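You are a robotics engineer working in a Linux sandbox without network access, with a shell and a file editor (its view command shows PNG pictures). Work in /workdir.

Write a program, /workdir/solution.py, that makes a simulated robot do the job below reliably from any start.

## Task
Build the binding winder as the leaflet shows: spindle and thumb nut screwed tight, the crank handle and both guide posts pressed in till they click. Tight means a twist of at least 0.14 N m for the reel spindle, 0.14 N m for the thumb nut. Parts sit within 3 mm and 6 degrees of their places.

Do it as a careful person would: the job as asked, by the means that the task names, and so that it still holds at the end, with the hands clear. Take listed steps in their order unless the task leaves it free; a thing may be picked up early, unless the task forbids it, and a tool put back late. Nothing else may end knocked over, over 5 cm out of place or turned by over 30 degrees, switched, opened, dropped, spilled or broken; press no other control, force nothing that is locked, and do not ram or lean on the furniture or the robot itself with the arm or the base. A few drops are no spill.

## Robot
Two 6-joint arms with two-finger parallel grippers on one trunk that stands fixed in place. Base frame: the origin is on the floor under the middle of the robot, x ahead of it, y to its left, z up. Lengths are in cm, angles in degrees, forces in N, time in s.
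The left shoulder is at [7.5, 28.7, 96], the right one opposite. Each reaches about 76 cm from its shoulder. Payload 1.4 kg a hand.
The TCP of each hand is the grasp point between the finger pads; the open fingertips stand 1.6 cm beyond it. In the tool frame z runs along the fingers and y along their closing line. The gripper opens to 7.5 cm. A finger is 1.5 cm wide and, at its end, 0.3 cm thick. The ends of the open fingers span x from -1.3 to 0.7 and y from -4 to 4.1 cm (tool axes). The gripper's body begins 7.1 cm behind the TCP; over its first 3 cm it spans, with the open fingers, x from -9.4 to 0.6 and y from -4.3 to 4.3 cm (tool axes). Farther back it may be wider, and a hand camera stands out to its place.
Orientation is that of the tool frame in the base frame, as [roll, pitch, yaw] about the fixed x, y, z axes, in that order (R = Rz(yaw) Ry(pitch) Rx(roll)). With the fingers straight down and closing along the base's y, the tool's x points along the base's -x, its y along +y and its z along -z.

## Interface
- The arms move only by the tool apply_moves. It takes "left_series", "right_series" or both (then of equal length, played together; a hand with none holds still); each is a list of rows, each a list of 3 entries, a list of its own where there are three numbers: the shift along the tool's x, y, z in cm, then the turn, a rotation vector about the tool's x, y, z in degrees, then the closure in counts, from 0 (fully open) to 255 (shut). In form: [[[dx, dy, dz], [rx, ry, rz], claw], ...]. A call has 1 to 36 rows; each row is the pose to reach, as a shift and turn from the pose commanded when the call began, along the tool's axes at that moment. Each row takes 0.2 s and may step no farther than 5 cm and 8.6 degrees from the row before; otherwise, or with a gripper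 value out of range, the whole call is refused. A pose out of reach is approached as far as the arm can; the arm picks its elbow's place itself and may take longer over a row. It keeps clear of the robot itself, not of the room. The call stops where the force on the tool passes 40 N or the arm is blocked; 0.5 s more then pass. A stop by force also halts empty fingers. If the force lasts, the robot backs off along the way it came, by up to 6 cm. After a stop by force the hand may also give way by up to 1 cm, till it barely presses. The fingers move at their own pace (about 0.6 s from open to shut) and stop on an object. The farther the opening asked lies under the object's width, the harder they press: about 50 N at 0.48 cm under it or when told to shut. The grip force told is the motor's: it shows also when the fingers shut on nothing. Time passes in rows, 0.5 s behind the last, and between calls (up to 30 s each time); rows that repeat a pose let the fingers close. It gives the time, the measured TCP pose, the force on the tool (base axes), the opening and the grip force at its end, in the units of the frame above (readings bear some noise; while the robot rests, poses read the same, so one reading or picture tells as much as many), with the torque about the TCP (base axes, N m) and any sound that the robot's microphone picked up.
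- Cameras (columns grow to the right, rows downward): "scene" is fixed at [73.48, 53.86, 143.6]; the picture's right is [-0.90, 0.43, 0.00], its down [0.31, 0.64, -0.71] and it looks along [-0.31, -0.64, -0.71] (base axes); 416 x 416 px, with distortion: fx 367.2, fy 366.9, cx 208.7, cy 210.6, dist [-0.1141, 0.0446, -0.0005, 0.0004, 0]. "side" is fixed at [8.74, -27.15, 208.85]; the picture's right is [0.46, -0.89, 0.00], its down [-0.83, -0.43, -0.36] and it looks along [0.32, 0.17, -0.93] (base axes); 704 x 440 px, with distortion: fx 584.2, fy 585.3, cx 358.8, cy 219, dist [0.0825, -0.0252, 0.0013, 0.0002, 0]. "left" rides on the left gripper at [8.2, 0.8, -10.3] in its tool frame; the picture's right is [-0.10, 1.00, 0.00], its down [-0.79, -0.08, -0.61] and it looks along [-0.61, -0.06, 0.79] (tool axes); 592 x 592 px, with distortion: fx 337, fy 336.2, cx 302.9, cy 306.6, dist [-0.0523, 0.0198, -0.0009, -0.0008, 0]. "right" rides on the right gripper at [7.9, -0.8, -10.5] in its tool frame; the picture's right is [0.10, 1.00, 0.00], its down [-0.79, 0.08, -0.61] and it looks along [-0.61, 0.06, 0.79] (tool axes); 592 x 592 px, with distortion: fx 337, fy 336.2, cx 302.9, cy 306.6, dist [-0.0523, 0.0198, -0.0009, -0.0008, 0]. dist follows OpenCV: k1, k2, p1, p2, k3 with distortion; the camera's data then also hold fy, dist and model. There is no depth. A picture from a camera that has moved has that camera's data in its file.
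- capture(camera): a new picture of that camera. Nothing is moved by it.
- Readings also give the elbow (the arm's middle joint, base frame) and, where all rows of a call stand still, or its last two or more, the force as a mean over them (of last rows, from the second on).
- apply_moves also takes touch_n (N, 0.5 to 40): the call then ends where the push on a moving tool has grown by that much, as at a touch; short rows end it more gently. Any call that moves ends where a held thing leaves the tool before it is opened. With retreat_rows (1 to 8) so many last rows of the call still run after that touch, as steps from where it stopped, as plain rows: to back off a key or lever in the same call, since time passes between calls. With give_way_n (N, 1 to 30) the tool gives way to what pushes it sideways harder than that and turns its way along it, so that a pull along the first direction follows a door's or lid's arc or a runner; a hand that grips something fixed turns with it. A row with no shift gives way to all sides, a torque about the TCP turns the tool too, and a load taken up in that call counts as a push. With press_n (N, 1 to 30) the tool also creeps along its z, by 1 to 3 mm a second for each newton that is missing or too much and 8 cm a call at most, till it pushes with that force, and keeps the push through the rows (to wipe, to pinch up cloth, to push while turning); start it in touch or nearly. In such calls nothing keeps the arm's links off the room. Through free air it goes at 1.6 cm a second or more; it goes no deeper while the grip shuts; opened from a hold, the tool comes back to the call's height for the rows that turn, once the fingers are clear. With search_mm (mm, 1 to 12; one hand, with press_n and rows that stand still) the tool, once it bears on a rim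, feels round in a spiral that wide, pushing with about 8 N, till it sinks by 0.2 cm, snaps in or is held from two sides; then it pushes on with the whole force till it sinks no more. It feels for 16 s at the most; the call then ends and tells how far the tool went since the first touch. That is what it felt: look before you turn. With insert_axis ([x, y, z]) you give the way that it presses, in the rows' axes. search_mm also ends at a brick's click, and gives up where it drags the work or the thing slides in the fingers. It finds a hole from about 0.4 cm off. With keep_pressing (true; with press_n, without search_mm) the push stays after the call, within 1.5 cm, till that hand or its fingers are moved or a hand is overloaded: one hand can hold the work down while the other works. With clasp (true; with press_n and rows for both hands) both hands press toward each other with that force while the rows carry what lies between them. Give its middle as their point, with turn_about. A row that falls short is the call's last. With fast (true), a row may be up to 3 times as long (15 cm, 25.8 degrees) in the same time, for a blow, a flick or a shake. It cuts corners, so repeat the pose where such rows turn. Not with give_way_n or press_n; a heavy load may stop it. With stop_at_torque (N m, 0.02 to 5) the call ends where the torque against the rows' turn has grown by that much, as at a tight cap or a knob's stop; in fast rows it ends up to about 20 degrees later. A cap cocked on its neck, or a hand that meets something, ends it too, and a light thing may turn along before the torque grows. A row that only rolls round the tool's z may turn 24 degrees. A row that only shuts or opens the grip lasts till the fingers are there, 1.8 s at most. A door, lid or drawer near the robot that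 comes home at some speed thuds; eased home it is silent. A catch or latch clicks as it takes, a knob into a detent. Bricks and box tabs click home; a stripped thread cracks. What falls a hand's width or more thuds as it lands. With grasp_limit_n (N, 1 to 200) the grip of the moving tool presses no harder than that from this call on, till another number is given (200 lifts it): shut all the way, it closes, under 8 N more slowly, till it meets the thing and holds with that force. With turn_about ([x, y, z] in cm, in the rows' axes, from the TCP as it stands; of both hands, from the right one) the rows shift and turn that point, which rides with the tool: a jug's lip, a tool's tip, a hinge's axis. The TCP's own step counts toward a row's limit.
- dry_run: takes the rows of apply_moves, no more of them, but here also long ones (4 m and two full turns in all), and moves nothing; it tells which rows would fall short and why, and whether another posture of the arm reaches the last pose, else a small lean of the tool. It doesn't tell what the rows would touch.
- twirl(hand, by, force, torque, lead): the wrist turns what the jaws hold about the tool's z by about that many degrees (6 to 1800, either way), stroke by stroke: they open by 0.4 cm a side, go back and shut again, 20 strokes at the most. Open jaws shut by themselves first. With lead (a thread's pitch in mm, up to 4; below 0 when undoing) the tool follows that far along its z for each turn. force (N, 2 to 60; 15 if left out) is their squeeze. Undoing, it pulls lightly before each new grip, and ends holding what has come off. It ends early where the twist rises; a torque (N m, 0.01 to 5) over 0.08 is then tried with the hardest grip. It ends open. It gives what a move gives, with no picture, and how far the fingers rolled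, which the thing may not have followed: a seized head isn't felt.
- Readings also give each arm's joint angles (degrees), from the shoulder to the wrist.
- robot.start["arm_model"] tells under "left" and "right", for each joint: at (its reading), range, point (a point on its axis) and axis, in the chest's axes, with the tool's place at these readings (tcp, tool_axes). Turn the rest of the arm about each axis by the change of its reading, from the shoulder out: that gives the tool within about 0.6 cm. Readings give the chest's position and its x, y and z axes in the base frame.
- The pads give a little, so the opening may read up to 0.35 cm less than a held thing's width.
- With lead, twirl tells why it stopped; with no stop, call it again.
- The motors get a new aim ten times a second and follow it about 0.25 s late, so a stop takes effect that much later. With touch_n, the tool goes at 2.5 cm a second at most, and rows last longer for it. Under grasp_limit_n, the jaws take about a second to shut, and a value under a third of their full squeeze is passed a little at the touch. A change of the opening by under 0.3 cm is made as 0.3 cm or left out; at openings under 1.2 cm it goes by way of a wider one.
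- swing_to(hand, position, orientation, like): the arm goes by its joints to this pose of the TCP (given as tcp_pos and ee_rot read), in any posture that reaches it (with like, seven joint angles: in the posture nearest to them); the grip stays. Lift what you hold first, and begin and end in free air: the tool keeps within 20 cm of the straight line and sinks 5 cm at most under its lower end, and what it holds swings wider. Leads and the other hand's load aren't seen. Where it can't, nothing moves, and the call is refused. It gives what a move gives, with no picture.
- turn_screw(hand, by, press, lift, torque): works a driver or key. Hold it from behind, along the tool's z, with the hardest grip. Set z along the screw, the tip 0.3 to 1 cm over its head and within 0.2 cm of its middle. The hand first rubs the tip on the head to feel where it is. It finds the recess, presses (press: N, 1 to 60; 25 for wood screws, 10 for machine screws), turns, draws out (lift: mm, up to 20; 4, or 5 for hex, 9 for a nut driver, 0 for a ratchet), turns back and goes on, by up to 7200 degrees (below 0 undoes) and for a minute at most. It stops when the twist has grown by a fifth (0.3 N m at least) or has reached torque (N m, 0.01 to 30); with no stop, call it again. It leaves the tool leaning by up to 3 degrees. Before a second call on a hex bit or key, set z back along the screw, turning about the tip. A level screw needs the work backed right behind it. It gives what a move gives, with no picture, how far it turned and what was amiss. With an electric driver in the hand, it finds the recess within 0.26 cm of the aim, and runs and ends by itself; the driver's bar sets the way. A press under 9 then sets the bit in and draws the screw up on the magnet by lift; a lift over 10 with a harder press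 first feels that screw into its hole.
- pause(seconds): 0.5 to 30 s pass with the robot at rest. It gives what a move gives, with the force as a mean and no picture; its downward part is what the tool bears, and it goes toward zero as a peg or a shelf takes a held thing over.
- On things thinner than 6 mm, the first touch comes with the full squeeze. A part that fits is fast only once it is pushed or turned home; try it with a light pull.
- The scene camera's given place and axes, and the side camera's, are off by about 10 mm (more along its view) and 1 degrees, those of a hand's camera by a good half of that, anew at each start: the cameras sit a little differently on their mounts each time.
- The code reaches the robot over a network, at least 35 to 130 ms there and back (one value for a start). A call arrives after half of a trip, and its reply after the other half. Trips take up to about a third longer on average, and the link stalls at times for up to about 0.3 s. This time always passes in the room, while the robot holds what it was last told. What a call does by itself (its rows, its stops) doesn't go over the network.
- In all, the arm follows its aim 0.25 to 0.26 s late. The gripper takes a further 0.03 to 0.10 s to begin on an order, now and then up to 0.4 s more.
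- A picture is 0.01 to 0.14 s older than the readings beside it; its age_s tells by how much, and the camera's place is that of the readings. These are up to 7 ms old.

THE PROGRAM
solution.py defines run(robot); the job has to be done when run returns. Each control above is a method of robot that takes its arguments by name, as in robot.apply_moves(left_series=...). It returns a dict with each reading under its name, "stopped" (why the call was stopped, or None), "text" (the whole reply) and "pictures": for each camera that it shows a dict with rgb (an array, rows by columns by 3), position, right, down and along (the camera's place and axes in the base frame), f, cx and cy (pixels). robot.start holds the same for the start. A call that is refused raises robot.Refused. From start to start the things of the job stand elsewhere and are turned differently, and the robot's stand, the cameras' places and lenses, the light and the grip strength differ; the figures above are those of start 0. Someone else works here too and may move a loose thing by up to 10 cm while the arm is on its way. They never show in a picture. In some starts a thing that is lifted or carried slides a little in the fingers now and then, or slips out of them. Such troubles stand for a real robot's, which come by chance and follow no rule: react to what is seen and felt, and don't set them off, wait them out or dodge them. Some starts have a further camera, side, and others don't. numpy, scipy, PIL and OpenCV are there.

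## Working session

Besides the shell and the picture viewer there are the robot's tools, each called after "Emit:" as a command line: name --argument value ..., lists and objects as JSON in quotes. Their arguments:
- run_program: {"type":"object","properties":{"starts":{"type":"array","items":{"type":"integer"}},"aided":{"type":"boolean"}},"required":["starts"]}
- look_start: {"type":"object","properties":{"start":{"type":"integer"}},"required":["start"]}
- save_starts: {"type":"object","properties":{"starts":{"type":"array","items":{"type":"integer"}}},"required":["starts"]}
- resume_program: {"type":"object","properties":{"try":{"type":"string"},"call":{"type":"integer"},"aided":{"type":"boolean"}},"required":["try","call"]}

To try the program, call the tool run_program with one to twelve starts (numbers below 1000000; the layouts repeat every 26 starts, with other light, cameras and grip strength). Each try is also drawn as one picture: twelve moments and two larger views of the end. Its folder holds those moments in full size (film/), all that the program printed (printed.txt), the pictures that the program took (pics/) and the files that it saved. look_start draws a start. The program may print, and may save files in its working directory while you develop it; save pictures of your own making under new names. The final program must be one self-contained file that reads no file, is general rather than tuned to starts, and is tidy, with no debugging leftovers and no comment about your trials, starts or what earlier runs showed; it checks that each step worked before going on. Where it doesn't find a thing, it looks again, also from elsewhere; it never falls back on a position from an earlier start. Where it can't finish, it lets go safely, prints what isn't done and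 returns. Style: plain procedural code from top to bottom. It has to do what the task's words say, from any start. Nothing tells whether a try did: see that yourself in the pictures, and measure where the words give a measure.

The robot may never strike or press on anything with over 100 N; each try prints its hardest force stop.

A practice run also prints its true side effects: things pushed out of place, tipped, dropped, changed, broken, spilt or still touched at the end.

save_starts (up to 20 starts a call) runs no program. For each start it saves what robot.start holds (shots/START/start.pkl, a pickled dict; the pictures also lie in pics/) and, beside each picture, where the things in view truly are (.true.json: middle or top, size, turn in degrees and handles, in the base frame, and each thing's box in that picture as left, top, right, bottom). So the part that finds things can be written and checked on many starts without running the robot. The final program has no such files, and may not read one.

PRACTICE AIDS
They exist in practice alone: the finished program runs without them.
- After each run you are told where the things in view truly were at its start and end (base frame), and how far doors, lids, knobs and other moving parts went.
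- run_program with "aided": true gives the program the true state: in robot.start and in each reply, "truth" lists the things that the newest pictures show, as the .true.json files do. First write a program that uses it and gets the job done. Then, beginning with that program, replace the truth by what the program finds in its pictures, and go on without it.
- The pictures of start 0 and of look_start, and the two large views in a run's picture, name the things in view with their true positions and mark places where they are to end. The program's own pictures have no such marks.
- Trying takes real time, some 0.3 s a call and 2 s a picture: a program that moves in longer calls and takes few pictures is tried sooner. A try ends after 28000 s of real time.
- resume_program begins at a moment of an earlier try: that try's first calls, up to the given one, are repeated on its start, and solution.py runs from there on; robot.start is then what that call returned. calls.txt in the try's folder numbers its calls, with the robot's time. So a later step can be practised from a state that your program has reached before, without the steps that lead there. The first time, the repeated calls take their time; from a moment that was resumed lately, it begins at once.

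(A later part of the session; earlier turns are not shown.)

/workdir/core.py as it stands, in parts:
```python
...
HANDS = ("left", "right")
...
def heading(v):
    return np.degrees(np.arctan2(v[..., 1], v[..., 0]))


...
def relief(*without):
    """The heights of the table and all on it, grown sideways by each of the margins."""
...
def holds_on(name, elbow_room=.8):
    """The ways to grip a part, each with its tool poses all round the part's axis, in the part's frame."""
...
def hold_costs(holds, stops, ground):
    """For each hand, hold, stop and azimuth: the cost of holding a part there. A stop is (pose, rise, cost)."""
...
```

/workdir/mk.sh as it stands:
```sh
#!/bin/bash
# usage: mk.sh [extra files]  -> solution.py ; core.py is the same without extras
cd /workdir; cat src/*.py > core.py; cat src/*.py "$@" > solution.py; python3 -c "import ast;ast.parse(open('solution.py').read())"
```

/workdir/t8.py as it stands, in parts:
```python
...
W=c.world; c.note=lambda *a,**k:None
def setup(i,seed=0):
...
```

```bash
# where it first meets what it goes on, the rims that it has to pass, and where it comes to rest under its own weight.
STEPS = {"spindle": SimpleNamespace(on="base", at=STUD, meets=1.4, rims=[1.35], rests=.75),
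         "spacer": SimpleNamespace(on="spindle", at=1.95 * UP, meets=10.1, rims=[10.05, 8.85], rests=0),
         "teal": SimpleNamespace(on="spindle", at=2.85 * UP, meets=9.2, rims=[9.15, 7.95], rests=0),
         "roll": SimpleNamespace(on="spindle", at=3.2 * UP, meets=8.85, rims=[1.25], rests=0),
         "cream": SimpleNamespace(on="spindle", at=8.2 * UP, meets=3.9, rims=[3.8, 2.6, .88], rests=0),
         "nut": SimpleNamespace(on="spindle", at=10.75 * UP, meets=1.25, rims=[1.25], rests=.8),
         "crank": SimpleNamespace(on="cream", at=SOCKET - .75 * UP, meets=.75, rims=[.72], rests=.2),
         "post1": SimpleNamespace(on="base", at=POST_HOLES[0] - 1.2 * UP, meets=1.2, rims=[1.2], rests=.2),
         "post2": SimpleNamespace(on="base", at=POST_HOLES[1] - 1.2 * UP, meets=1.2, rims=[1.2], rests=.2)}
THREADED, PRESSED, FLAT = ("spindle", "nut"), ("crank", "post1", "post2"), ("spacer", "teal", "cream", "nut")
HOVER = 2.2

# Where a part may be gripped: its width there, the height on its axis, and what speaks against it.
# For flat parts, the height is that of the face which the fingertips must stay above.
GRIPS = {"spindle": [(1.2, 4, 0), (1.2, 6.5, .2), (1.2, 9.3, .6), (3.6, 1.15, 1)], "roll": [(5.6, 3.6, 0), (5.6, 4.8, .5)],
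         "crank": [(1.8, 2.4, 0)], "post": [(1.4, 9.3, 0), (1.4, 6.5, .3)],
         "spacer": [(4, 0, 0)], "teal": [(3.1, .33, 0)], "cream": [(2.8, 1.16, 0)], "nut": [(2.95, .15, 0)]}
PAD = np.array([0, 0, 1.0])


def seat_of(name):
    return world.things[STEPS[name].on] @ pose(STEPS[name].at)


def goals_for(name):
    """Where a part may be let go: (pose, the rise needed over it, cost). A ring may slide down the last of the spindle alone."""
    step = STEPS[name]
    drops = [step.rests] if step.rests else [d for d in (0, 1, 2, 3, 4.5) if d < step.rims[0] - 2]
    return [(shifted(seat_of(name), d * UP), step.meets + HOVER - d, .6 * (d - drops[0])) for d in drops]


def holds_on(name, elbow_room=.8):
    """The ways to grip a part, each with its tool poses all round the part's axis, in the part's frame."""
    found, form = [], form_of(name)
    for width, height, cost in GRIPS[name.rstrip("12")]:
        for pitch in np.arange(-10 if name == "cream" else -35, 63, 2.5) if name in FLAT else np.arange(-150, 151, 5.0):
            lean = np.radians(pitch)
            level = height + (name in FLAT) * (.2 + .55 * (np.cos(lean) + abs(np.sin(lean))))
            hold = SimpleNamespace(width=width, opening=min(7.5, width + 2 * elbow_room), pitch=pitch, height=level, across=True,
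                                   cost=cost + (pitch / 90) ** 2, poses=pose(level * UP, tool_axes(AZIMUTHS, pitch)) @ pose(-PAD))
            points = carry(inv(hold.poses[0]), form.skin)
            depth = [(carry(inv(T), points) @ body.planes[:, :3].T + body.planes[:, 3]).max(1).min()
                     for T, body in hand_bodies(np.eye(4), hold.opening)]
            if min(depth[:4]) > .08 and min(depth[4:]) > .5:
                found.append(hold)
    for turn in (90, -90) if name in ("crank", "roll") else ():
        found.append(SimpleNamespace(width=form.top, opening=min(7.5, form.top + 2 * elbow_room), pitch=turn, height=form.top / 2, across=False,
                                     cost=4, poses=pose(form.top / 2 * UP, spin(2, AZIMUTHS) @ spin(0, turn)) @ pose(-PAD)))
    return found


def pose_costs(hand, poses, gap, ground, rise, spare=0.0):
    """How awkward it is to have the tool at these poses and to rise from them; infinite where it can't be done."""
    q, room = joints_for(hand, poses)
    room = np.minimum(room, joints_for(hand, pose(rise * way_off(poses)) @ poses)[1])
    cost = strain(q, room - spare) + (poses[..., 2, 1] / .25) ** 2
    k = np.nonzero(cost < 12)
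    if len(k[0]):
        points = hand_skin(gap)
        comfort = np.clip(.25 + .15 * (norm(points[:, [0, 2]] - [0, 1.5]) - .6), .25, 1.5)
        ease = np.minimum((clearance(ground, carry(poses[k], points)) / comfort).min(-1), clearance(ground, link_skin(hand, q[k])).min(-1))
        cost[k] += np.where(ease > .28, 6 * (1 - np.minimum(ease, 1)) ** 2, np.inf)
    return np.where(cost < 12, cost, np.inf)


def hold_costs(holds, stops, ground):
    """For each hand, hold, stop and azimuth: the cost of holding a part there. A stop is (pose, rise, cost)."""
    table = np.zeros((2, len(holds), len(stops), len(AZIMUTHS)))
    for gap in {hold.opening for hold in holds}:
        k = [i for i, hold in enumerate(holds) if hold.opening == gap]
        poses, own = np.array([holds[i].poses for i in k]), np.array([holds[i].cost for i in k])
        for h, hand in enumerate(HANDS):
            for s, (T, rise, cost) in enumerate(stops):
                table[h, k, s] = pose_costs(hand, T @ poses, gap, ground, rise, .7) + cost + own[:, None] / 2
    return table


def free_spots(name, ground):
    """Stops at which a part can be put down on the mat for a new grip."""
    spots, kind = [], name.rstrip("12")
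    ahead, aside = (a.ravel() for a in np.meshgrid(np.arange(-14, 15, 2.0), np.arange(-34, 35, 2.0)))
    points = np.column_stack([ahead + world.mat[0], aside + world.mat[1], 0 * ahead + MAT_Z])
    starts = [] if name in PRESSED else [pose()]
    if kind in LYING and (name != "roll" or tilt(place_of(name)) > 30):
        starts += [shifted(lying(name, (0, 0), yaw), -MAT_Z * UP) for yaw in range(0, 360, 30)]
    for start in starts:
        footprint = carry(start, form_of(name).skin)[:, :2] + points[:, None, :2]
        on_mat = (np.abs(footprint - world.mat) < MAT_HALF - 2).all((1, 2))
        cells = np.clip(np.rint((footprint - MAP_CORNER) / MAP_STEP).astype(int), 0, MAP_SIZE - 1)
        free = points[on_mat & (ground[cells[..., 0], cells[..., 1], -1] < MAT_Z + .01).all(1)]
        for wish in ((40, 0), (50, 0), (42, 22), (42, -20), (52, 24), (50, -24)) if len(free) else ():
            T = shifted(start, free[np.argmin(norm(free[:, :2] - wish))])
            spots += [T] * all(np.abs(T - other).max() > .1 for other in spots)
    return [(T, 3, 0) for T in spots]


def best_move(name, holds, ground, goals, later=None):
    """The first pick and place on the best way to one of the goals, by way of the mat where one grip won't do.

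    With later, the ground as it will be in the part's turn, the first move has to end on the mat."""
    start = hold_costs(holds, [(world.things[name], 3, 0)], ground)[:, :, 0]
    end = hold_costs(holds, goals, ground if later is None else later).min((2, 3))
    stops, total = goals, start.min(2) + end + (0 if later is None else np.inf)
    if total.min() > 9 and np.isfinite(start.min()):
        both = ground if later is None else np.maximum(ground, later)
        spots = free_spots(name, both)
        each = hold_costs(holds, spots, both).min(3)
        flat = each.reshape(end.size, len(spots))
        onward = (flat + end.reshape(-1, 1)).min(0) + 6
        onward = np.minimum(onward, ((flat[:, :, None] + flat[:, None]).min(0) + onward + 6).min(1, initial=np.inf))
        by_mat = start.min(2) + (each + onward).min(2, initial=np.inf)
        if by_mat.min() < total.min():
            stops, total = [(T, rise, cost) for (T, rise, _), cost in zip(spots, onward) if np.isfinite(cost)], by_mat
    h, i = np.unravel_index(total.argmin(), total.shape)
    return SimpleNamespace(hand=HANDS[h], hold=holds[i], pick=holds[i].poses[start[h, i].argmin()], stops=stops, final=stops is goals, cost=total.min())


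def plan_move(name, goals, later=None):
    """The best move, with the fingers opened only a little where there is no room for more."""
    ground = relief(name)
    plan = best_move(name, holds_on(name), ground, goals, later)
    if plan.cost > 14:
        tight = best_move(name, holds_on(name, .4), ground, goals, later)
        plan = tight if tight.cost + 3 < plan.cost else plan
    return plan


def plan_ahead(name):
    """A move to make now, if the steps before a part's own would shut it in; otherwise None."""
    present = world.things
    world.things = dict(present)
    for earlier in list(STEPS)[:list(STEPS).index(name)]:
        world.things[earlier] = seat_of(earlier)
    goals, later = goals_for(name), relief(name)
    waiting = plan_move(name, goals).cost
    world.things = present
    plan = plan_move(name, goals, later) if waiting > 12 else None
    return plan if plan and plan.cost + 2 < waiting else None


def plan_place(hand, stops):
    """The best of the stops for the part as it really lies in the hand, and the tool's pose there; None if none will do."""
    arm = world.arm[hand]
    poses = np.array([T @ pose(R=spin(2, AZIMUTHS)) @ inv(arm.grip) for T, _, _ in stops])
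    ground = relief()
    costs = np.array([pose_costs(hand, each, arm.hold.opening, ground, rise) + cost for each, (_, rise, cost) in zip(poses, stops)])
    if not np.isfinite(costs).any():
        return None
    s, a = np.unravel_index(costs.argmin(), costs.shape)
    return stops[s][0], poses[s, a]


def plan_strokes(name, angle, widest):
    """The hand, the hold and the first tool pose of an easy clockwise stroke, as long as can be up to angle."""
    T, holds = world.things[name], holds_on(name)
    table = hold_costs(holds, [(T, 1, 0)], relief(name))[:, :, 0, ::-1]
    table += np.array([5 * widest * (hold.width < 2) for hold in holds])[:, None]
    best = (-np.inf, None)
    for h, i, a in zip(*np.nonzero(np.isfinite(table))):
        costs = np.roll(table[h, i], -a)[:min(20, int(angle / 10) + 2)]
        steps = np.arange(len(costs))
        worth = (10 * steps / (1 + steps / 25) - 8 * np.maximum.accumulate(costs))[1:]
        if worth.max() > best[0]:
            best = (worth.max(), SimpleNamespace(hand=HANDS[h], hold=holds[i], tool=T @ holds[i].poses[-1 - a], by=10.0 * (1 + worth.argmax())))
    if best[1] is None:
        raise Trouble("no hand can turn the " + name)
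    return best[1]
EOF
cat > src/i_act.py <<'EOF'


# ---------------------------------------------------------------- picking and putting down

def holder(name):
    return next((hand for hand in HANDS if world.arm[hand].held == name), None)


def approach(name, hand, grasp, opening):
    """Brings the open fingers near a grasp, which is given in the part's frame, and checks there that the part is still in place."""
    park(OTHER[hand])
    travel(hand, joints_for(hand, above(hand, world.things[name] @ grasp, opening))[0], opening)
    view = look(hand)
    T, share, _ = fit_pose(name, world.things[name], [view], [.3, .3, .5, .08, .08, .03])
    note("approach", name, share, view.located, gap_between(T, world.things[name]), view=view)
    if share < .25:
        raise Trouble("the " + name + " is no longer where it was")
    return T


def shut_on(name, hand, hold, force):
    set_fingers(hand, 0, force, 4)
    gap = world.arm[hand].gap
    if not -.4 < gap - hold.width < .25:
        note("badgap", name, gap)
        raise Trouble("the fingers did not get the " + name)


def seated_grip(grip, hold):
    """A part's pose in the tool frame, once the closing fingers have centred it."""
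    point, axis = carry(grip, hold.height * UP), grip[:3, 2]
    level = unit(axis * [1, 0, 1]) if hold.across else axis
    return shifted(turned(grip, point, np.degrees(np.cross(axis, level))), (0, -point[1], 0))


def sight_held(hand, views):
    """Measures how the part lies in the hand; it may have slid between the fingers."""
    arm = world.arm[hand]
    name, spread, pivot = arm.held, [1, 3, 1, .3, .15, .3], carry(arm.grip, arm.hold.height * UP)
    grip, share, _ = fit_pose(name, arm.grip, views, spread, hand, about=arm.hold.height)
    first = share
    x, z, turn = (a.ravel() for a in np.meshgrid(np.arange(-1.2, 1.3, .15), np.arange(-1.2, 1.3, .15), np.arange(-24, 25, 3.0)))
    slid = pose(pivot + np.column_stack([x, 0 * x, z]), spin(1, turn)) @ pose(-pivot) @ arm.grip
    scores = edge_scores(name, arm.grip, slid, views, .15, hand)
    for _ in range(3):
        k = scores.argmax()
        other, other_share, _ = fit_pose(name, slid[k], views, spread, hand, about=arm.hold.height)
        if other_share > share + .04:
            grip, share = other, other_share
        scores[(np.hypot(x - x[k], z - z[k]) < .35) & (np.abs(turn - turn[k]) < 7)] = 0
    note("sight", name, first, share, gap_between(grip, arm.grip), arm.gap, view=views)
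    arm.grip = grip


def pick(name, plan):
    hand, arm = plan.hand, world.arm[plan.hand]
    note("plan", name, hand, plan.hold.pitch, plan.hold.height, plan.hold.opening, plan.final, plan.cost)
    T = approach(name, hand, plan.pick, plan.hold.opening)
    grasp = T @ plan.pick
    glide(hand, shifted(grasp, .25 * way_off(grasp)), .5)
    tries = home_in(hand, grasp, carry(grasp, PAD), .15, height_tolerance=.1)
    note("at", name, tries, gap_between(tool(hand), grasp))
    shut_on(name, hand, plan.hold, 200 if name in PRESSED else 45)
    arm.held, arm.hold, arm.grip = name, plan.hold, seated_grip(inv(tool(hand)) @ T, plan.hold)
    arm.lag[-1], arm.lag_spread[-1], arm.lag_spread[:, -1] = LAG_MEAN[-1], 0, np.diag(LAG_SPREAD ** 2)[-1]
    rise(hand)
    sight_held(hand, [look(hand)])


def tool_for(hand, goal, near):
    """The tool pose that has the held part at goal, turned about the part's axis to be like the pose near."""
    T = goal @ inv(world.arm[hand].grip)
    M = goal[:3, :3].T @ near[:3, :3] @ T[:3, :3].T @ goal[:3, :3]
    return turned(T, goal[:3, 3], goal[:3, 2] * np.degrees(np.arctan2(M[1, 0] - M[0, 1], M[0, 0] + M[1, 1])))


def let_go(hand):
    arm = world.arm[hand]
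    if arm.held:
        world.things[arm.held], arm.held = place_of(arm.held), None
    set_fingers(hand, arm.hold.opening, 200)
    rise(hand)


def put_down(hand, stops):
    """Sets the held part down at the best of the stops."""
    arm = world.arm[hand]
    name, choice = arm.held, plan_place(hand, stops) or plan_place(hand, free_spots(arm.held, relief()))
    if choice is None:
        raise Trouble("no place to put the " + name + " down")
    goal, near = choice
    travel(hand, joints_for(hand, above(hand, near, arm.gap))[0])
    sight_held(hand, [look(hand)])
    glide(hand, shifted(tool_for(hand, goal, near), -.05 * UP), .4)
    spot = place_of(name) @ inv(goal)
    note("down", name, gap_between(tool(hand), tool_for(hand, goal, near)))
    let_go(hand)
    world.things[name] = shifted(goal, (carry(spot, middle_of(name, goal)) - middle_of(name, goal)) * [1, 1, 0])


def fetch(name):
    """Gets a part into a hand with a grip that suits its place. Returns the hand, where to let go, and the tool's pose there."""
    for _ in range(5):
        stops = []
        if not holder(name):
            plan = plan_move(name, goals_for(name))
            if not np.isfinite(plan.cost):
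                raise Trouble("no grip reaches both the " + name + " and its place")
            pick(name, plan)
            stops = [] if plan.final else plan.stops
        hand = holder(name)
        choice = None if stops else plan_place(hand, goals_for(name))
        if choice:
            return hand, *choice
        put_down(hand, stops)
        find(name)
    raise Trouble("no good grip on the " + name)


def bring_out(name):
    """Moves a part to an open place on the mat if the steps before its own would shut it in."""
    if name in world.things and plan_ahead(name):
        find(name)
        plan = plan_ahead(name)
        if plan:
            pick(name, plan)
            put_down(plan.hand, plan.stops)
            find(name)
EOF
cat > src/j_fit_on.py <<'EOF'


# ---------------------------------------------------------------- fitting a part onto its place

def offset(name):
    """How far a part is from its seat: sideways, in height and in tilt."""
    T, seat = place_of(name), seat_of(name)
    return norm(T[:2, 3] - seat[:2, 3]), T[2, 3] - seat[2, 3], tilt(T)


def is_on(name, height):
    aside, over, slant = offset(name)
    return aside < .3 and -.4 < over < height and slant < 6


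def follow_seat(name, views):
    """Refines where the base is, and on it the part that carries this one."""
    T, share, _ = fit_pose("base", world.things["base"], views, [.01, .01, 1, .3, .3, .01])
    note("base", share, gap_between(T, world.things["base"]), [v.located for v in views])
    if share < .3:
        T, share = world.things["base"], 0
    moved_to("base", T)
    carrier = STEPS[name].on
    if carrier != "base":
        spread = [.01, .01, 4 if carrier == "cream" else .01, .06, .06, .01]
        T, share, _ = fit_pose(carrier, world.things[carrier], views, spread, reaches=(4, 3, 2, 2))
        note("carrier", carrier, share, gap_between(T, world.things[carrier]))
        world.things[carrier] = T
    return share > .3


def inspect(name):
    """Looks at a part's place from both sides and finds the part on it, at whatever height. Tells whether it is there."""
    seat, views = seat_of(name), []
    points = carry(seat, np.outer([0, .5, 1], form_of(name).top * UP))
    for hand in free_hands(seat[:3, 3]):
        views += look_at(hand, points, [name, "spindle"], heading(seat[:3, 3] - shoulder(hand)), 30, 21)
    world.things[name] = seat
    follow_seat(name, views)
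    seat, best, most = seat_of(name), None, .4
    for height in np.arange(0, STEPS[name].meets + .3, .35):
        T, share, _ = fit_pose(name, shifted(seat, height * UP), views, [1, 1, .01, .06, .06, .3])
        if share > most:
            best, most = T, share + .03
        if most > .75 and height > 1:
            break
    world.things[name] = shifted(seat, (MAT_Z - seat[2, 3]) * UP) if best is None else best
    if name == "cream" and best is not None:
        world.things[name] = settle_fit(name, best, views, .2)[0]
    note("inspect", name, most - .03, np.array(offset(name)), view=views)
    return best is not None


def lower(hand, seat, height, near, speed):
    """Takes the held part along the seat's axis to a height over the seat."""
    start = tool_for(hand, shifted(seat, offset(world.arm[hand].held)[1] * UP), near)
    poses = line(start, tool_for(hand, shifted(seat, height * UP), near))
    return drive(hand, paced(hand, joint_path(hand, poses), speed))


def stir(hand, seat, height, near, radius):
    """Circles the held part about the seat's axis, turning it to and fro while it bears down lightly."""
    phase = np.linspace(0, 4 * np.pi, 31)
    reach = radius * np.minimum(1, np.minimum(phase, phase[::-1]) / np.pi)
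    poses = around(tool_for(hand, shifted(seat, height * UP), near), seat[:3, 3], 5 * np.sin(.5 * phase))
    poses = pose(np.column_stack([reach * np.cos(phase), reach * np.sin(phase), 0 * phase])) @ poses
    return drive(hand, joint_path(hand, poses), push=-1.8 * UP)


def watch(name, hand, near, end):
    """Brings the other hand's camera beside the held part, clear of the way that part will go."""
    seat, T = seat_of(name), tool(hand)
    heights = np.linspace(end, STEPS[name].meets + HOVER, 5)
    claimed = joints_for(hand, np.array([tool_for(hand, shifted(seat, h * UP), near) for h in heights]))[0]
    points = carry(place_of(name), np.outer([0, -1, world.arm[hand].hold.height], UP))
    azimuth = heading(np.cross(T[:3, 1], UP)) + 85 * SIDE[hand]
    return look_at(OTHER[hand], points, [name, "spindle", "base"], azimuth, 35, 17, claimed)


def pass_rim(name, hand, near, rim, end, watched):
    """Lowers the held part past a rim, feeling round for the opening if it catches. Tells whether it got past."""
    seat, deep = seat_of(name), max(rim - .6, end - .05)
    lower(hand, seat, deep, near, .25)
    for radius in (.1, .2, .3, None):
        if watched and rim - deep < .59:
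            sight_held(hand, [look(OTHER[hand])])
        note("rim", name, rim, radius, np.array(offset(name)), world.arm[hand].force)
        if offset(name)[1] < (rim + deep) / 2:
            return True
        if radius:
            stir(hand, seat, rim - .25, near, radius)
    return False


def slide_on(name, hand, goal, near):
    """Lines the held part up over its place by two cameras, and lowers it till it is where it may be let go."""
    step, end = STEPS[name], goal[2, 3] - seat_of(name)[2, 3]
    park(OTHER[hand])
    travel(hand, joints_for(hand, tool_for(hand, shifted(seat_of(name), (step.meets + HOVER) * UP), near))[0])
    sight_held(hand, [look(hand)])
    glide(hand, tool_for(hand, shifted(seat_of(name), (step.meets + .9) * UP), near), .4)
    for attempt in range(4):
        views = [look(hand)]
        views += watch(name, hand, near, end)
        sight_held(hand, views)
        if not follow_seat(name, views) and attempt == 0:
            note("NOSEAT")
        mouth = shifted(seat_of(name), step.meets * UP)
        tries = home_in(hand, tool_for(hand, mouth, near), mouth[:3, 3], .05, .35)
        note("home", name, tries, np.array(offset(name)))
        if all(pass_rim(name, hand, near, rim, end, len(views) > 1) for rim in step.rims if rim > end):
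            if offset(name)[1] > end + .15:
                lower(hand, seat_of(name), end + .05, near, .5)
            return
        lower(hand, seat_of(name), step.meets + .9, near, .4)
    raise Trouble("the " + name + " does not go on")


def press_home(name, hand):
    """Pushes the held part straight down in ever firmer pulses till it clicks."""
    arm, pulse = world.arm[hand], np.r_[np.linspace(.15, 1, 7), 1, 1, 1, np.linspace(.8, 0, 5)]
    for force in (17, 22, 27, 32):
        q, arm.lead = arm.q, np.zeros(6)
        pushing = np.outer(force * pulse, push_terms(hand, q, seat_of(name)[:3, 3])[:, 2])
        send(hand, q + lag_terms(hand, q, arm.lead) @ arm.lag - pushing, arm.opening)
        note("press", name, force, world.heard, np.array(offset(name)))
        if "snap" in world.heard:
            world.clicked.add(name)
            return
EOF
rm -f src/k_fit_on.py src/j_screw.py
cat > src/k_screw.py <<'EOF'


# ---------------------------------------------------------------- turning and screwing

PITCH = .125


def around(T, axis, angles):
    """The pose T turned about the upright line through a point."""
    return pose(axis, spin(2, angles)) @ pose(-np.asarray(axis)) @ T


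def turn_about(hand, T, axis, start, end, speed, **options):
    """Swings the tool about that line, between two angles counted from the pose T."""
    poses = around(T, axis, np.linspace(start, end, int(abs(end - start) / 4) + 2))
    return drive(hand, paced(hand, joint_path(hand, poses), speed), **options)


def turn_part(name, by, force, torque, speed, widest=False):
    """Turns a part about the spindle's axis stroke by stroke, clockwise if by is negative.

    Tells whether the twist ended that: a stroke was stopped at that torque, and the next one at once."""
    plan, way = plan_strokes(name, abs(by), widest), np.sign(by)
    hand, hold, axis = plan.hand, plan.hold, world.things[name][:3, 3]
    note("strokes", name, hand, hold.pitch, hold.width, plan.by, by)
    T = plan.tool if by < 0 else around(plan.tool, axis, -plan.by)
    world.arm[hand].hold = hold
    approach(name, hand, inv(world.things[name]) @ T, hold.opening)
    glide(hand, T, .6)
    left, stops = abs(by), 0
    while True:
        tries = home_in(hand, T, carry(T, PAD), .15, height_tolerance=.15)
        shut_on(name, hand, hold, force)
        stroke = plan.by if stops else min(plan.by, left)
        free = turn_about(hand, T, axis, 0, way * stroke, speed, push=-UP * (name in THREADED), stop_at_torque=torque)
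        done = stroke / 2 + wrap(way * (heading(tool(hand)[:3, 1]) - heading(T[:3, 1])) - stroke / 2)
        note("stroke", name, tries, free, done, world.reply[hand + "_ft_torque"][2])
        set_fingers(hand, hold.opening, 200)
        stops, left = 0 if free else 2 if stops and done < 22 else 1, left - (stroke if free else max(done, 10))
        sunk = np.clip(done / 360 * PITCH, 0, max(offset(name)[1], 0)) * (name in THREADED)
        T, world.things[name] = shifted(T, -sunk * UP), shifted(world.things[name], -sunk * UP)
        if stops == 2 or left < (-60 if stops else 1):
            break
        turn_about(hand, T, axis, way * done, 0, 3.5)
    rise(hand)
    return stops == 2


def screw_tight(name):
    """Runs a part down its thread with a light grip, then tightens it with a firm one.

    It is tight when it is down and either the twist stops the firm strokes or the whole base begins to turn."""
    for _ in range(5):
        turn_part(name, -max(offset(name)[1], 0) / PITCH * 360 - 300, 30 if name == "spindle" else 18, .15, 2.2)
        if not inspect(name):
            raise Trouble("the " + name + " has left its thread")
        if offset(name)[1] < .15:
            before = heading(world.things["base"][:3, 0])
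            stopped = turn_part(name, -28, 200, .22, .6, widest=True)
            seen = inspect(name)
            note("firm", name, stopped, wrap(heading(world.things["base"][:3, 0]) - before))
            if seen and is_on(name, .15) and (stopped or wrap(heading(world.things["base"][:3, 0]) - before) < -2):
                return
    raise Trouble("the " + name + " does not get tight")


def turn_socket():
    """Turns the cream flange till its socket points along the base, as in the leaflet."""
    for _ in range(3):
        miss = wrap(heading(world.things["base"][:3, 0]) - heading(world.things["cream"][:3, 0]))
        note("socket", miss)
        if abs(miss) < 3.5:
            return
        turn_part("cream", miss, 18, .2, 1.5)
        if not inspect("cream"):
            raise Trouble("the cream flange has left the spindle")
EOF
cat > src/l_main.py <<'EOF'


# ---------------------------------------------------------------- the job

def is_fitted(name):
    if name in PRESSED:
        return is_on(name, .3) and (name in world.clicked or offset(name)[1] < .08)
    return is_on(name, STEPS[name].rests + .22)


def locate(name):
    """Finds a part, whether it is on its place already or loose."""
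    near_seat = name in world.things and offset(name)[0] < 2.5
    if not (near_seat and inspect(name)):
        find(name)


def do_step(name):
    """Carries out one step of the leaflet, from wherever its part is now."""
    if not holder(name):
        locate(name)
    if holder(name) or not is_fitted(name):
        hand, goal, near = fetch(name)
        slide_on(name, hand, goal, near)
        if name in PRESSED:
            press_home(name, hand)
        world.things[name], world.arm[hand].held = place_of(name), None
        set_fingers(hand, world.arm[hand].hold.opening, 200)
        if route_blocked_by_watcher(hand):
            park(OTHER[hand])
        world.things[name] = shifted(seat_of(name), STEPS[name].rests * UP)
        rise(hand)
        if not (inspect(name) and is_fitted(name)):
            raise Trouble("the " + name + " does not sit in its place")
    if name in THREADED:
        screw_tight(name)
    if name == "cream":
        turn_socket()
    yaw = heading(world.things[name][:3, 0]) - heading(seat_of(name)[:3, 0]) if name == "cream" else 0
    world.things[name] = seat_of(name) @ pose(R=spin(2, yaw))


def route_blocked_by_watcher(hand):
    arm = world.arm[hand]
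    way = joints_for(hand, line(tool(hand), above(hand, tool(hand), arm.gap)))[0]
    return apart(hand, arm_skin(hand, way)).min() < 3


def back_off():
    """After a mishap: frees the empty hands, lifts what is held clear, and looks whether the base has moved."""
    world.unseen = 0
    for hand, arm in world.arm.items():
        if not is_parked(hand):
            rest(hand)
            if arm.held in world.clicked or not arm.held and arm.opening == 0:
                let_go(hand)
            else:
                rise(hand)
    for hand in HANDS:
        if not world.arm[hand].held:
            park(hand)
    find("base")


def persist(action, name, tries):
    """Tries an action again after each mishap. Tells whether it worked."""
    for attempt in range(tries):
        try:
            if attempt or world.upset:
                back_off()
            world.upset = False
            action(name)
            return True
        except (Trouble, world.robot.Refused) as trouble:
            note("TROUBLE", name, str(trouble))
            world.upset = str(trouble)
    return False


def find_everything(_):
    world.unseen = 12.2
    for hand in HANDS:
        park(hand)
    views = look_all_over()
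    note("survey", view=views)
    for name in ("base", "block", "post1", "post2", "teal", "cream", "roll", "spacer", "nut", "spindle", "crank"):
        find_in(name, views)
    if "base" not in world.things or "block" not in world.things:
        raise Trouble("the base or the post block is not in view")
    world.unseen = 0


def clear_hands(_):
    for hand in HANDS:
        if world.arm[hand].held:
            put_down(hand, [])
    for hand in HANDS:
        park(hand)


def build():
    while world.to_do:
        name = world.to_do[0]
        checkpoint(name)
        for later in world.to_do[1:] if name in ("spindle", "teal", "cream") else ():
            if not persist(bring_out, later, 1):
                persist(clear_hands, None, 2)
        if not persist(do_step, name, 7):
            return
        note("DONE", name)
        world.to_do.pop(0)


def run(robot):
    wake(robot)
    world.things, world.clicked, world.to_do, world.upset = {}, set(), list(STEPS), False
    world.mat = find_mat([make_view(picture) for picture in robot.start["pictures"].values()])
    if persist(find_everything, None, 2):
        build()
    reason = world.upset
    persist(clear_hands, None, 3)
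    print("Not done: " + ", ".join(world.to_do) + " (" + reason + ")" if world.to_do else "The winder is built.")
EOF
cat > x_dbg.py <<'EOF'


import pickle, time, copy, traceback
np.set_printoptions(precision=2, suppress=True, linewidth=170)
LOG, CALLS = [], []
RESUME = None


def strip(v):
    v = copy.copy(v)
    v.smooth = v.rgb = None
    return v


def note(*a, view=None, tag=None):
    if tag is not None:
        tag.call = len(CALLS) + world.call0
        return
    text = ' '.join(('%.2f' % x if isinstance(x, float) else str(x)) for x in a)
    if a[0] in ('TROUBLE',):
        print(len(CALLS) + world.call0, text[8:90])
    views = [] if view is None else view if isinstance(view, list) else [view]
    LOG.append(dict(text=text, call=len(CALLS) + world.call0, clock=world.reply.get('clock'), views=[strip(v) for v in views], things={n: place_of(n) for n in world.things},
                    arm={h: lean_copy(a) for h, a in world.arm.items()}, truth=getattr(world, 'truth', None)))


def lean_copy(a):
    a = copy.copy(a)
    a.sights = []
    return a


class Logged:
    def __init__(s, robot):
        s.robot, s.start, s.Refused = robot, robot.start, robot.Refused

    def __getattr__(s, name):
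        def call(**kw):
            r = getattr(s.robot, name)(**kw)
            if 'truth' in r:
                world.truth = r['truth']
            CALLS.append(dict(name=name, kw={k: v for k, v in kw.items() if 'series' not in k}, hand=[h for h in HANDS if h + '_series' in kw],
                              reply={k: v for k, v in r.items() if k not in ('pictures', 'text')}, aim={h: a.aim for h, a in world.arm.items()},
                              held={h: a.held for h, a in world.arm.items()}))
            return r
        return call


def checkpoint(name):
    d = {k: v for k, v in vars(world).items() if k not in ('robot',)}
    d['call0'] = len(CALLS) + world.call0
    pickle.dump(d, open('cp_%s_%d.pkl' % (name, d['call0']), 'wb'))
    finish()


def finish():
    pickle.dump(dict(log=LOG, calls=CALLS, call0=world.call0, arm=world.arm, mat=world.mat, things=world.things), open('log.pkl', 'wb'))


real_run = run


def run(robot):
    world.call0 = 0
    try:
        if RESUME:
            vars(world).update(pickle.load(open('/workdir/runs/' + RESUME + '.pkl', 'rb')))
            world.robot = Logged(robot)
            resumed()
        else:
            real_run(Logged(robot))
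    except Exception:
        print(traceback.format_exc()[-600:])
    finally:
        finish()


def resumed():
    build()
    print(world.to_do, world.upset)
    persist(clear_hands, None, 3)
EOF
cat > t8.py <<'EOF'
from dbg import *
import sys,time,types
W=c.world; c.note=lambda *a,**k:None
def setup(i,seed=0):
    st=pickle.load(open(f'shots/{i}/start.pkl','rb'))
    c.wake(types.SimpleNamespace(start=st))
    for h in c.HANDS: W.arm[h].q=c.parking(h); W.arm[h].aim=c.parking(h)
    t=truth(i); W.things=things_from(t); W.unseen=0
    b=[x for x in t if 'block' in x['name']][0]['centre']; W.mat=np.array(b[:2])+[10,23.5]
    W.things['base']=c.pose([*(W.mat+[3.5,0]),74.3],c.spin(2,-90))
    for n in list(W.things):
        if n not in('post1','post2'): W.things[n][2,3]=74.3
    rng=np.random.default_rng(i+100*seed)
    for n,key in(('spindle','spindle'),('crank','crank')):
        if n not in W.things: continue
        ctr=np.array([x for x in t if key in x['name']][0]['centre'])
        del W.things[n]; g=c.relief()
        for k in range(400):
            T=c.lying(n,(0,0),rng.uniform(0,360)); m=c.middle_of(n,T); T=c.shifted(T,[*(ctr-m)[:2],0])
            P=c.carry(T,c.form_of(n).skin); cells=np.rint((P[:,:2]-c.MAP_CORNER)/c.MAP_STEP).astype(int)
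            if (g[cells[:,0],cells[:,1],2 if k<200 else 1]<74.31).all(): break
        W.things[n]=T
def take(n,p,stops):
    a=W.arm[p.hand]; a.held,a.hold,a.grip=n,p.hold,c.inv(p.pick); r=c.plan_place(p.hand,stops); a.held=None
    if r is None: return '!'
    W.things[n]=r[0]; return '%s%s%d'%(p.hand[0],'' if p.hold.across else 'E',p.hold.pitch)+('t' if p.hold.opening-p.hold.width<1 else '')
def show(n):
    s=''
    if n in("spindle","teal","cream"):
        for m in list(c.STEPS)[list(c.STEPS).index(n)+1:]:
            p=m in W.things and c.plan_ahead(m)
            if p: s+='{%s %s %.0f} '%(m,take(m,p,p.stops),p.cost)
    s+=n[:3]+':'
    if n in W.things:
      for k in range(4):
        p=c.plan_move(n,c.goals_for(n))
        if not np.isfinite(p.cost): s+='FAIL'; break
        s+=take(n,p,p.stops)+('(%.0f)'%p.cost if p.final else '>')
        if p.final: break
    else: s+='?'
    W.things[n]=c.seat_of(n)
    if n in('spindle','nut'):
        try:
            p=c.plan_strokes(n,2000,False); q=c.plan_strokes(n,28,True); s+='[%s%d %d|%s%d w%.0f %d]'%(p.hand[0],p.hold.pitch,p.by,q.hand[0],q.hold.pitch,q.hold.width,q.by)
        except c.Trouble: s+='[FAIL]'
    return s
if __name__=='__main__':
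  for i in map(int,sys.argv[2:]):
    t=time.time(); setup(i,int(sys.argv[1]))
    print(i,' '.join(show(n) for n in c.STEPS),'%.0fs'%(time.time()-t),flush=True)
EOF
./mk.sh x_dbg.py; export OMP_NUM_THREADS=1 OPENBLAS_NUM_THREADS=1; (python3 t8.py 0 0 2 6 8 9 10 > o1.txt 2>&1 &) ; timeout 560 python3 t8.py 0 11 14 15 17 24 18 > o2.txt 2>&1; sleep 15; cat o1.txt o2.txt | sort -n
```

```text
                        ~~~~~~~~~~~~^^^
                        ~~~~~~~~~~~~^^^
                     ~~~~^^^
                     ~~~~^^^
              ~~~~~~~~~^^^^^^^^^^^^^
              ~~~~~~~~~^^^^^^^^^^^^^
            ~~~~~~~~^^^^^^^^^^^^^^^^^^^^^^^^^^
            ~~~~~~~~^^^^^^^^^^^^^^^^^^^^^^^^^^
    end = hold_costs(holds, goals, ground if later is None else later).min((2, 3))
    end = hold_costs(holds, goals, ground if later is None else later).min((2, 3))
    p=m in W.things and c.plan_ahead(m)
    p=m in W.things and c.plan_ahead(m)
    plan = best_move(name, holds_on(name), ground, goals, later)
    plan = best_move(name, holds_on(name), ground, goals, later)
    print(i,' '.join(show(n) for n in c.STEPS),'%.0fs'%(time.time()-t),flush=True)
    print(i,' '.join(show(n) for n in c.STEPS),'%.0fs'%(time.time()-t),flush=True)
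    print(i,' '.join(show(n) for n in c.STEPS),'%.0fs'%(time.time()-t),flush=True)
    print(i,' '.join(show(n) for n in c.STEPS),'%.0fs'%(time.time()-t),flush=True)
    return umr_minimum(a, axis, None, out, keepdims, initial, where)
    return umr_minimum(a, axis, None, out, keepdims, initial, where)
    waiting = plan_move(name, goals).cost
    waiting = plan_move(name, goals).cost
  File "/workdir/core.py", line 1383, in best_move
  File "/workdir/core.py", line 1383, in best_move
  File "/workdir/core.py", line 1402, in plan_move
  File "/workdir/core.py", line 1402, in plan_move
  File "/workdir/core.py", line 1416, in plan_ahead
  File "/workdir/core.py", line 1416, in plan_ahead
  File "/workdir/t8.py", line 31, in show
  File "/workdir/t8.py", line 31, in show
  File "/workdir/t8.py", line 50, in <genexpr>
  File "/workdir/t8.py", line 50, in <genexpr>
  File "/workdir/t8.py", line 50, in <module>
  File "/workdir/t8.py", line 50, in <module>
Traceback (most recent call last):
Traceback (most recent call last):
ValueError: zero-size array to reduction operation minimum which has no identity
ValueError: zero-size array to reduction operation minimum which has no identity
```

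```bash
cd /workdir && sed -i 's/if d < step.rims\[0\] - 2\]/if d < step.meets - 2]/' src/h_plan.py && ./mk.sh x_dbg.py; export OMP_NUM_THREADS=1 OPENBLAS_NUM_THREADS=1; (python3 t8.py 0 0 2 6 8 9 10 > o1.txt 2>&1 &) ; timeout 560 python3 t8.py 0 11 14 15 17 24 18 > o2.txt 2>&1; sleep 15; tail -n 7 o1.txt o2.txt
```

```text
==> o1.txt <==
0 spi:r-100>r-45(2)[r50 130|r55 w4 30] spa:l52(1) tea:l50(0) rol:r40(0) cre:r37(0) nut:r27(4)[r62 130|r35 w3 30] cra:r100>r85(1) pos:l50(0) pos:r45(0) 27s
2 spi:r70(2)[l70 110|r55 w4 30] spa:l52(1) tea:l50(0) rol:l50(0) cre:r55(1) nut:r52(1)[l62 90|l50 w3 30] cra:r-90>l95(2) pos:l45(0) pos:l50(0) 13s
6 {nut l40 7} spi:r70(2)[l40 140|r55 w4 30] spa:l52(1) tea:l47(0) rol:r40(0) cre:r37(0) nut:l32(0)[l45 120|l32 w3 30] cra:FAIL pos:l30(0) pos:l35(0) 8s
8 {nut r40 9} spi:r75(3)[r50 120|r55 w4 30] spa:l52(1) tea:l47(0) rol:r45(0) cre:r42(0) nut:r40(0)[r62 120|r40 w3 30] cra:r80(1) pos:l45(0) pos:l50(0) 6s
9 spi:r75(5)[l70 90|l55 w4 30] spa:l52(1) tea:l52(1) rol:l60(1) cre:r57(2) nut:l52(1)[l62 70|l60 w3 30] cra:r75(1) pos:l55(0) pos:l55(0) 5s

==> o2.txt <==
11 spi:r-45(2)[r10 190|r55 w4 30] spa:l52(1) tea:r50(0) rol:r45(0) cre:r25(0) nut:r30(0)[r27 160|r22 w3 30] cra:r-70(4) pos:r35(0) pos:r30(0) 7s
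14 spi:r75(3)[r10 190|r55 w4 30] spa:r52(1) tea:l50(0) rol:r30(0) cre:r25(0) nut:r52t(4)[r27 160|r22 w3 30] cra:r75(2) pos:r35(0) pos:r30(0) 8s
15 spi:r-50(3)[l40 140|r55 w4 30] spa:r47(1) tea:l47(0) rol:l35(0) cre:r37(0) nut:l45(0)[l45 120|l32 w3 30] cra:FAIL pos:l30(0) pos:l35(0) 8s
17 spi:r65(1)[l10 190|r55 w4 30] spa:l27(2) tea:r52(1) rol:r35(0) cre:r30(0) nut:r30(0)[l30 150|l22 w3 30] cra:FAIL pos:l25(0) pos:l30(0) 8s
24 spi:r75(4)[l70 110|l55 w4 30] spa:l52(1) tea:l52(1) rol:l50(0) cre:r55(0) nut:l50(0)[l62 90|l50 w3 30] cra:FAIL pos:l45(0) pos:l50(0) 6s
18 spi:l75(3)[l70 110|l55 w4 30] spa:l52(1) tea:l52(1) rol:l50(0) cre:r55(0) nut:l50(0)[l62 90|l50 w3 30] cra:r120>r80(1) pos:l45(0) pos:l50(0) 20s
```

```bash
cd /workdir && cat > t10.py <<'EOF'
from t8 import *
for i in (6,15,17,24):
    setup(i); T=W.things['crank']; print(i,T[:3,3],c.heading(T[:3,2]),'block',W.things['block'][:3,3],'base',W.things['base'][:3,3])
    for room in (.8,.4):
        H=c.holds_on('crank',room); g=c.relief('crank'); flat=np.full_like(g,74.3)
        for G,nm in((g,'real'),(flat,'flat')):
            s=c.hold_costs(H,[(T,3,0)],G)[:,:,0]
            print('  ',room,nm,[(c.HANDS[h][0],H[k].across,int(H[k].pitch),round(float(s[h,k].min()),1)) for h,k in zip(*np.nonzero(np.isfinite(s.min(2))))][:8])
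EOF
python3 t10.py; cat o1.txt | tail -1
```

```text
6 [ 35.33 -19.89  74.93] -117.24338501838234 block [ 38.2 -16.5  74.3] base [51.7  7.  74.3]
   0.8 real []
   0.8 flat [('l', True, -115, 7.4), ('l', True, -110, 6.6), ('l', True, -105, 5.9), ('l', True, 125, 5.7), ('l', True, 130, 5.0), ('l', True, 135, 4.7), ('r', True, -115, 3.7), ('r', True, -110, 2.9)]
   0.4 real []
   0.4 flat [('l', True, -115, 7.4), ('l', True, -110, 6.6), ('l', True, -105, 5.9), ('l', True, 125, 5.7), ('l', True, 130, 5.0), ('l', True, 135, 4.7), ('r', True, -115, 3.7), ('r', True, -110, 2.9)]
15 [61.57 -9.45 74.93] -66.3058399190193 block [ 38.2 -16.5  74.3] base [51.7  7.  74.3]
   0.8 real []
   0.8 flat []
   0.4 real []
   0.4 flat []
17 [35.32 -9.24 74.93] 162.68732058137462 block [ 33.2 -16.5  74.3] base [46.7  7.  74.3]
   0.8 real []
   0.8 flat [('l', True, -90, 2.9), ('l', True, -85, 1.0), ('l', True, -80, 0.6), ('l', True, -75, 0.5), ('l', True, -70, 0.8), ('l', True, -65, 1.2), ('l', True, -60, 1.8), ('l', True, -55, 2.3)]
   0.4 real []
   0.4 flat [('l', True, -90, 2.9), ('l', True, -85, 1.0), ('l', True, -80, 0.6), ('l', True, -75, 0.5), ('l', True, -70, 0.8), ('l', True, -65, 1.2), ('l', True, -60, 1.8), ('l', True, -55, 2.3)]
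24 [70.1  -9.31 74.93] 145.8638336300918 block [ 48.2 -16.5  74.3] base [61.7  7.  74.3]
   0.8 real []
   0.8 flat []
   0.4 real []
   0.4 flat []
10 spi:r125t>l75(3)[r65 120|r55 w4 30] spa:r52(1) tea:r50(0) rol:l60(1) cre:r47(0) nut:r45(0)[r60 100|r45 w3 30] cra:r-85>r75(1) pos:l60(0) pos:r55(0) 19s
```

Emit:
run_program --starts '[4,6]' --aided true

```text
start 4: the program ran to its end; ended at 2589 s after 874 calls; force stops 0; side effects: none; picture: runs/025_start4/film.png
truly, at the start (base frame, cm): spacer ring middle [26.0, -0.4, 74.7], turned -116.0 degrees; teal reel flange middle [56.9, 28.6, 75.1], turned 18.0 degrees; pink binding roll middle [34.6, 25.5, 77.2], turned 101.0 degrees; cream reel flange middle [44.5, -34.2, 75.5], turned 178.0 degrees; reel spindle middle [39.8, -22.8, 75.5], turned -42.0 degrees; thumb nut middle [31.9, 3.3, 75.0], turned -172.0 degrees; crank handle middle [34.8, -3.6, 75.1], turned -147.0 degrees; guide post middle [33.2, -22.3, 80.3], turned -90.0 degrees; guide post middle [33.2, -26.5, 80.3], turned -90.0 degrees; post block middle [33.2, -26.5, 75.2], turned -90.0 degrees; blue class mat middle [43.2, -3.0, 74.1], turned -90.0 degrees; winder base middle [46.7, -3.0, 76.3], turned -90.0 degrees
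truly, at the end (base frame, cm): spacer ring middle [46.7, -7.6, 79.5], turned -66.0 degrees; teal reel flange middle [56.6, 5.3, 76.9], turned -20.0 degrees; pink binding roll middle [34.6, 25.5, 77.2], turned 101.0 degrees; cream reel flange middle [44.5, -34.2, 75.5], turned 178.0 degrees; reel spindle middle [46.7, -7.6, 83.1], turned 100.0 degrees; thumb nut middle [31.9, 3.3, 75.0], turned -172.0 degrees; crank handle middle [34.8, -3.6, 75.1], turned -147.0 degrees; guide post middle [33.2, -22.3, 80.3], turned -90.0 degrees; guide post middle [33.2, -26.5, 80.3], turned -90.0 degrees; post block middle [33.2, -26.5, 75.2], turned -90.0 degrees
220 teal the teal slipped out of the fingers
328 teal the teal is not to be found
436 teal the teal is not to be found
544 teal the teal is not to be found
652 teal the teal is not to be found
760 teal the teal is not to be found
868 teal the teal is not to be found
Not done: teal, roll, cream, nut, crank, post1, post2 (the teal is not to be found)

start 6: the program ran to its end; ended at 3880 s after 1455 calls; force stops 0; side effects: none; picture: runs/025_start6/film.png
truly, at the start (base frame, cm): spacer ring middle [31.8, 0.8, 74.7], turned 173.0 degrees; teal reel flange middle [55.7, 29.3, 75.1], turned 81.0 degrees; pink binding roll middle [33.0, 15.2, 77.2], turned 54.0 degrees; cream reel flange middle [49.9, -26.6, 75.5], turned 94.0 degrees; reel spindle middle [61.8, -18.1, 75.5], turned 43.0 degrees; thumb nut middle [63.1, 2.0, 75.0], turned -118.0 degrees; crank handle middle [34.5, -21.5, 75.7], turned -153.0 degrees; guide post middle [38.2, -12.3, 80.3], turned -90.0 degrees; guide post middle [38.2, -16.5, 80.3], turned -90.0 degrees; post block middle [38.2, -16.5, 75.2], turned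 -90.0 degrees; blue class mat middle [48.2, 7.0, 74.1], turned -90.0 degrees; winder base middle [51.7, 7.0, 76.3], turned -90.0 degrees
truly, at the end (base frame, cm): spacer ring middle [50.0, 2.5, 79.5], turned -156.0 degrees; teal reel flange middle [50.0, 2.6, 80.7], turned 40.0 degrees; pink binding roll middle [50.0, 2.5, 83.2], turned 22.0 degrees; cream reel flange middle [50.0, 2.6, 86.5], turned -96.0 degrees; reel spindle middle [50.0, 2.6, 83.1], turned -78.0 degrees; thumb nut middle [45.6, 6.7, 77.8], turned -180.0 degrees; crank handle middle [34.5, -21.5, 75.7], turned -155.0 degrees; guide post middle [38.2, -12.3, 80.3], turned -90.0 degrees; guide post middle [38.2, -16.5, 80.3], turned -90.0 degrees; post block middle [38.2, -16.5, 75.2], turned -90.0 degrees
53 nut no place to put the nut down
57 None no place to put the nut down
64 None no place to put the nut down
214 spindle the spindle does not get tight
240 spindle no free way for the left arm
247 spindle no free way for the left arm
272 spindle no free way for the left arm
379 spindle the spindle does not get tight
625 cream the cream is no longer where it was
795 nut the nut is not to be found
904 nut the nut is not to be found
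1013 nut the nut is not to be found
1122 nut the nut is not to be found
1231 nut the nut is not to be found
1340 nut the nut is not to be found
1449 nut the nut is not to be found
Not done: nut, crank, post1, post2 (the nut is not to be found)
```

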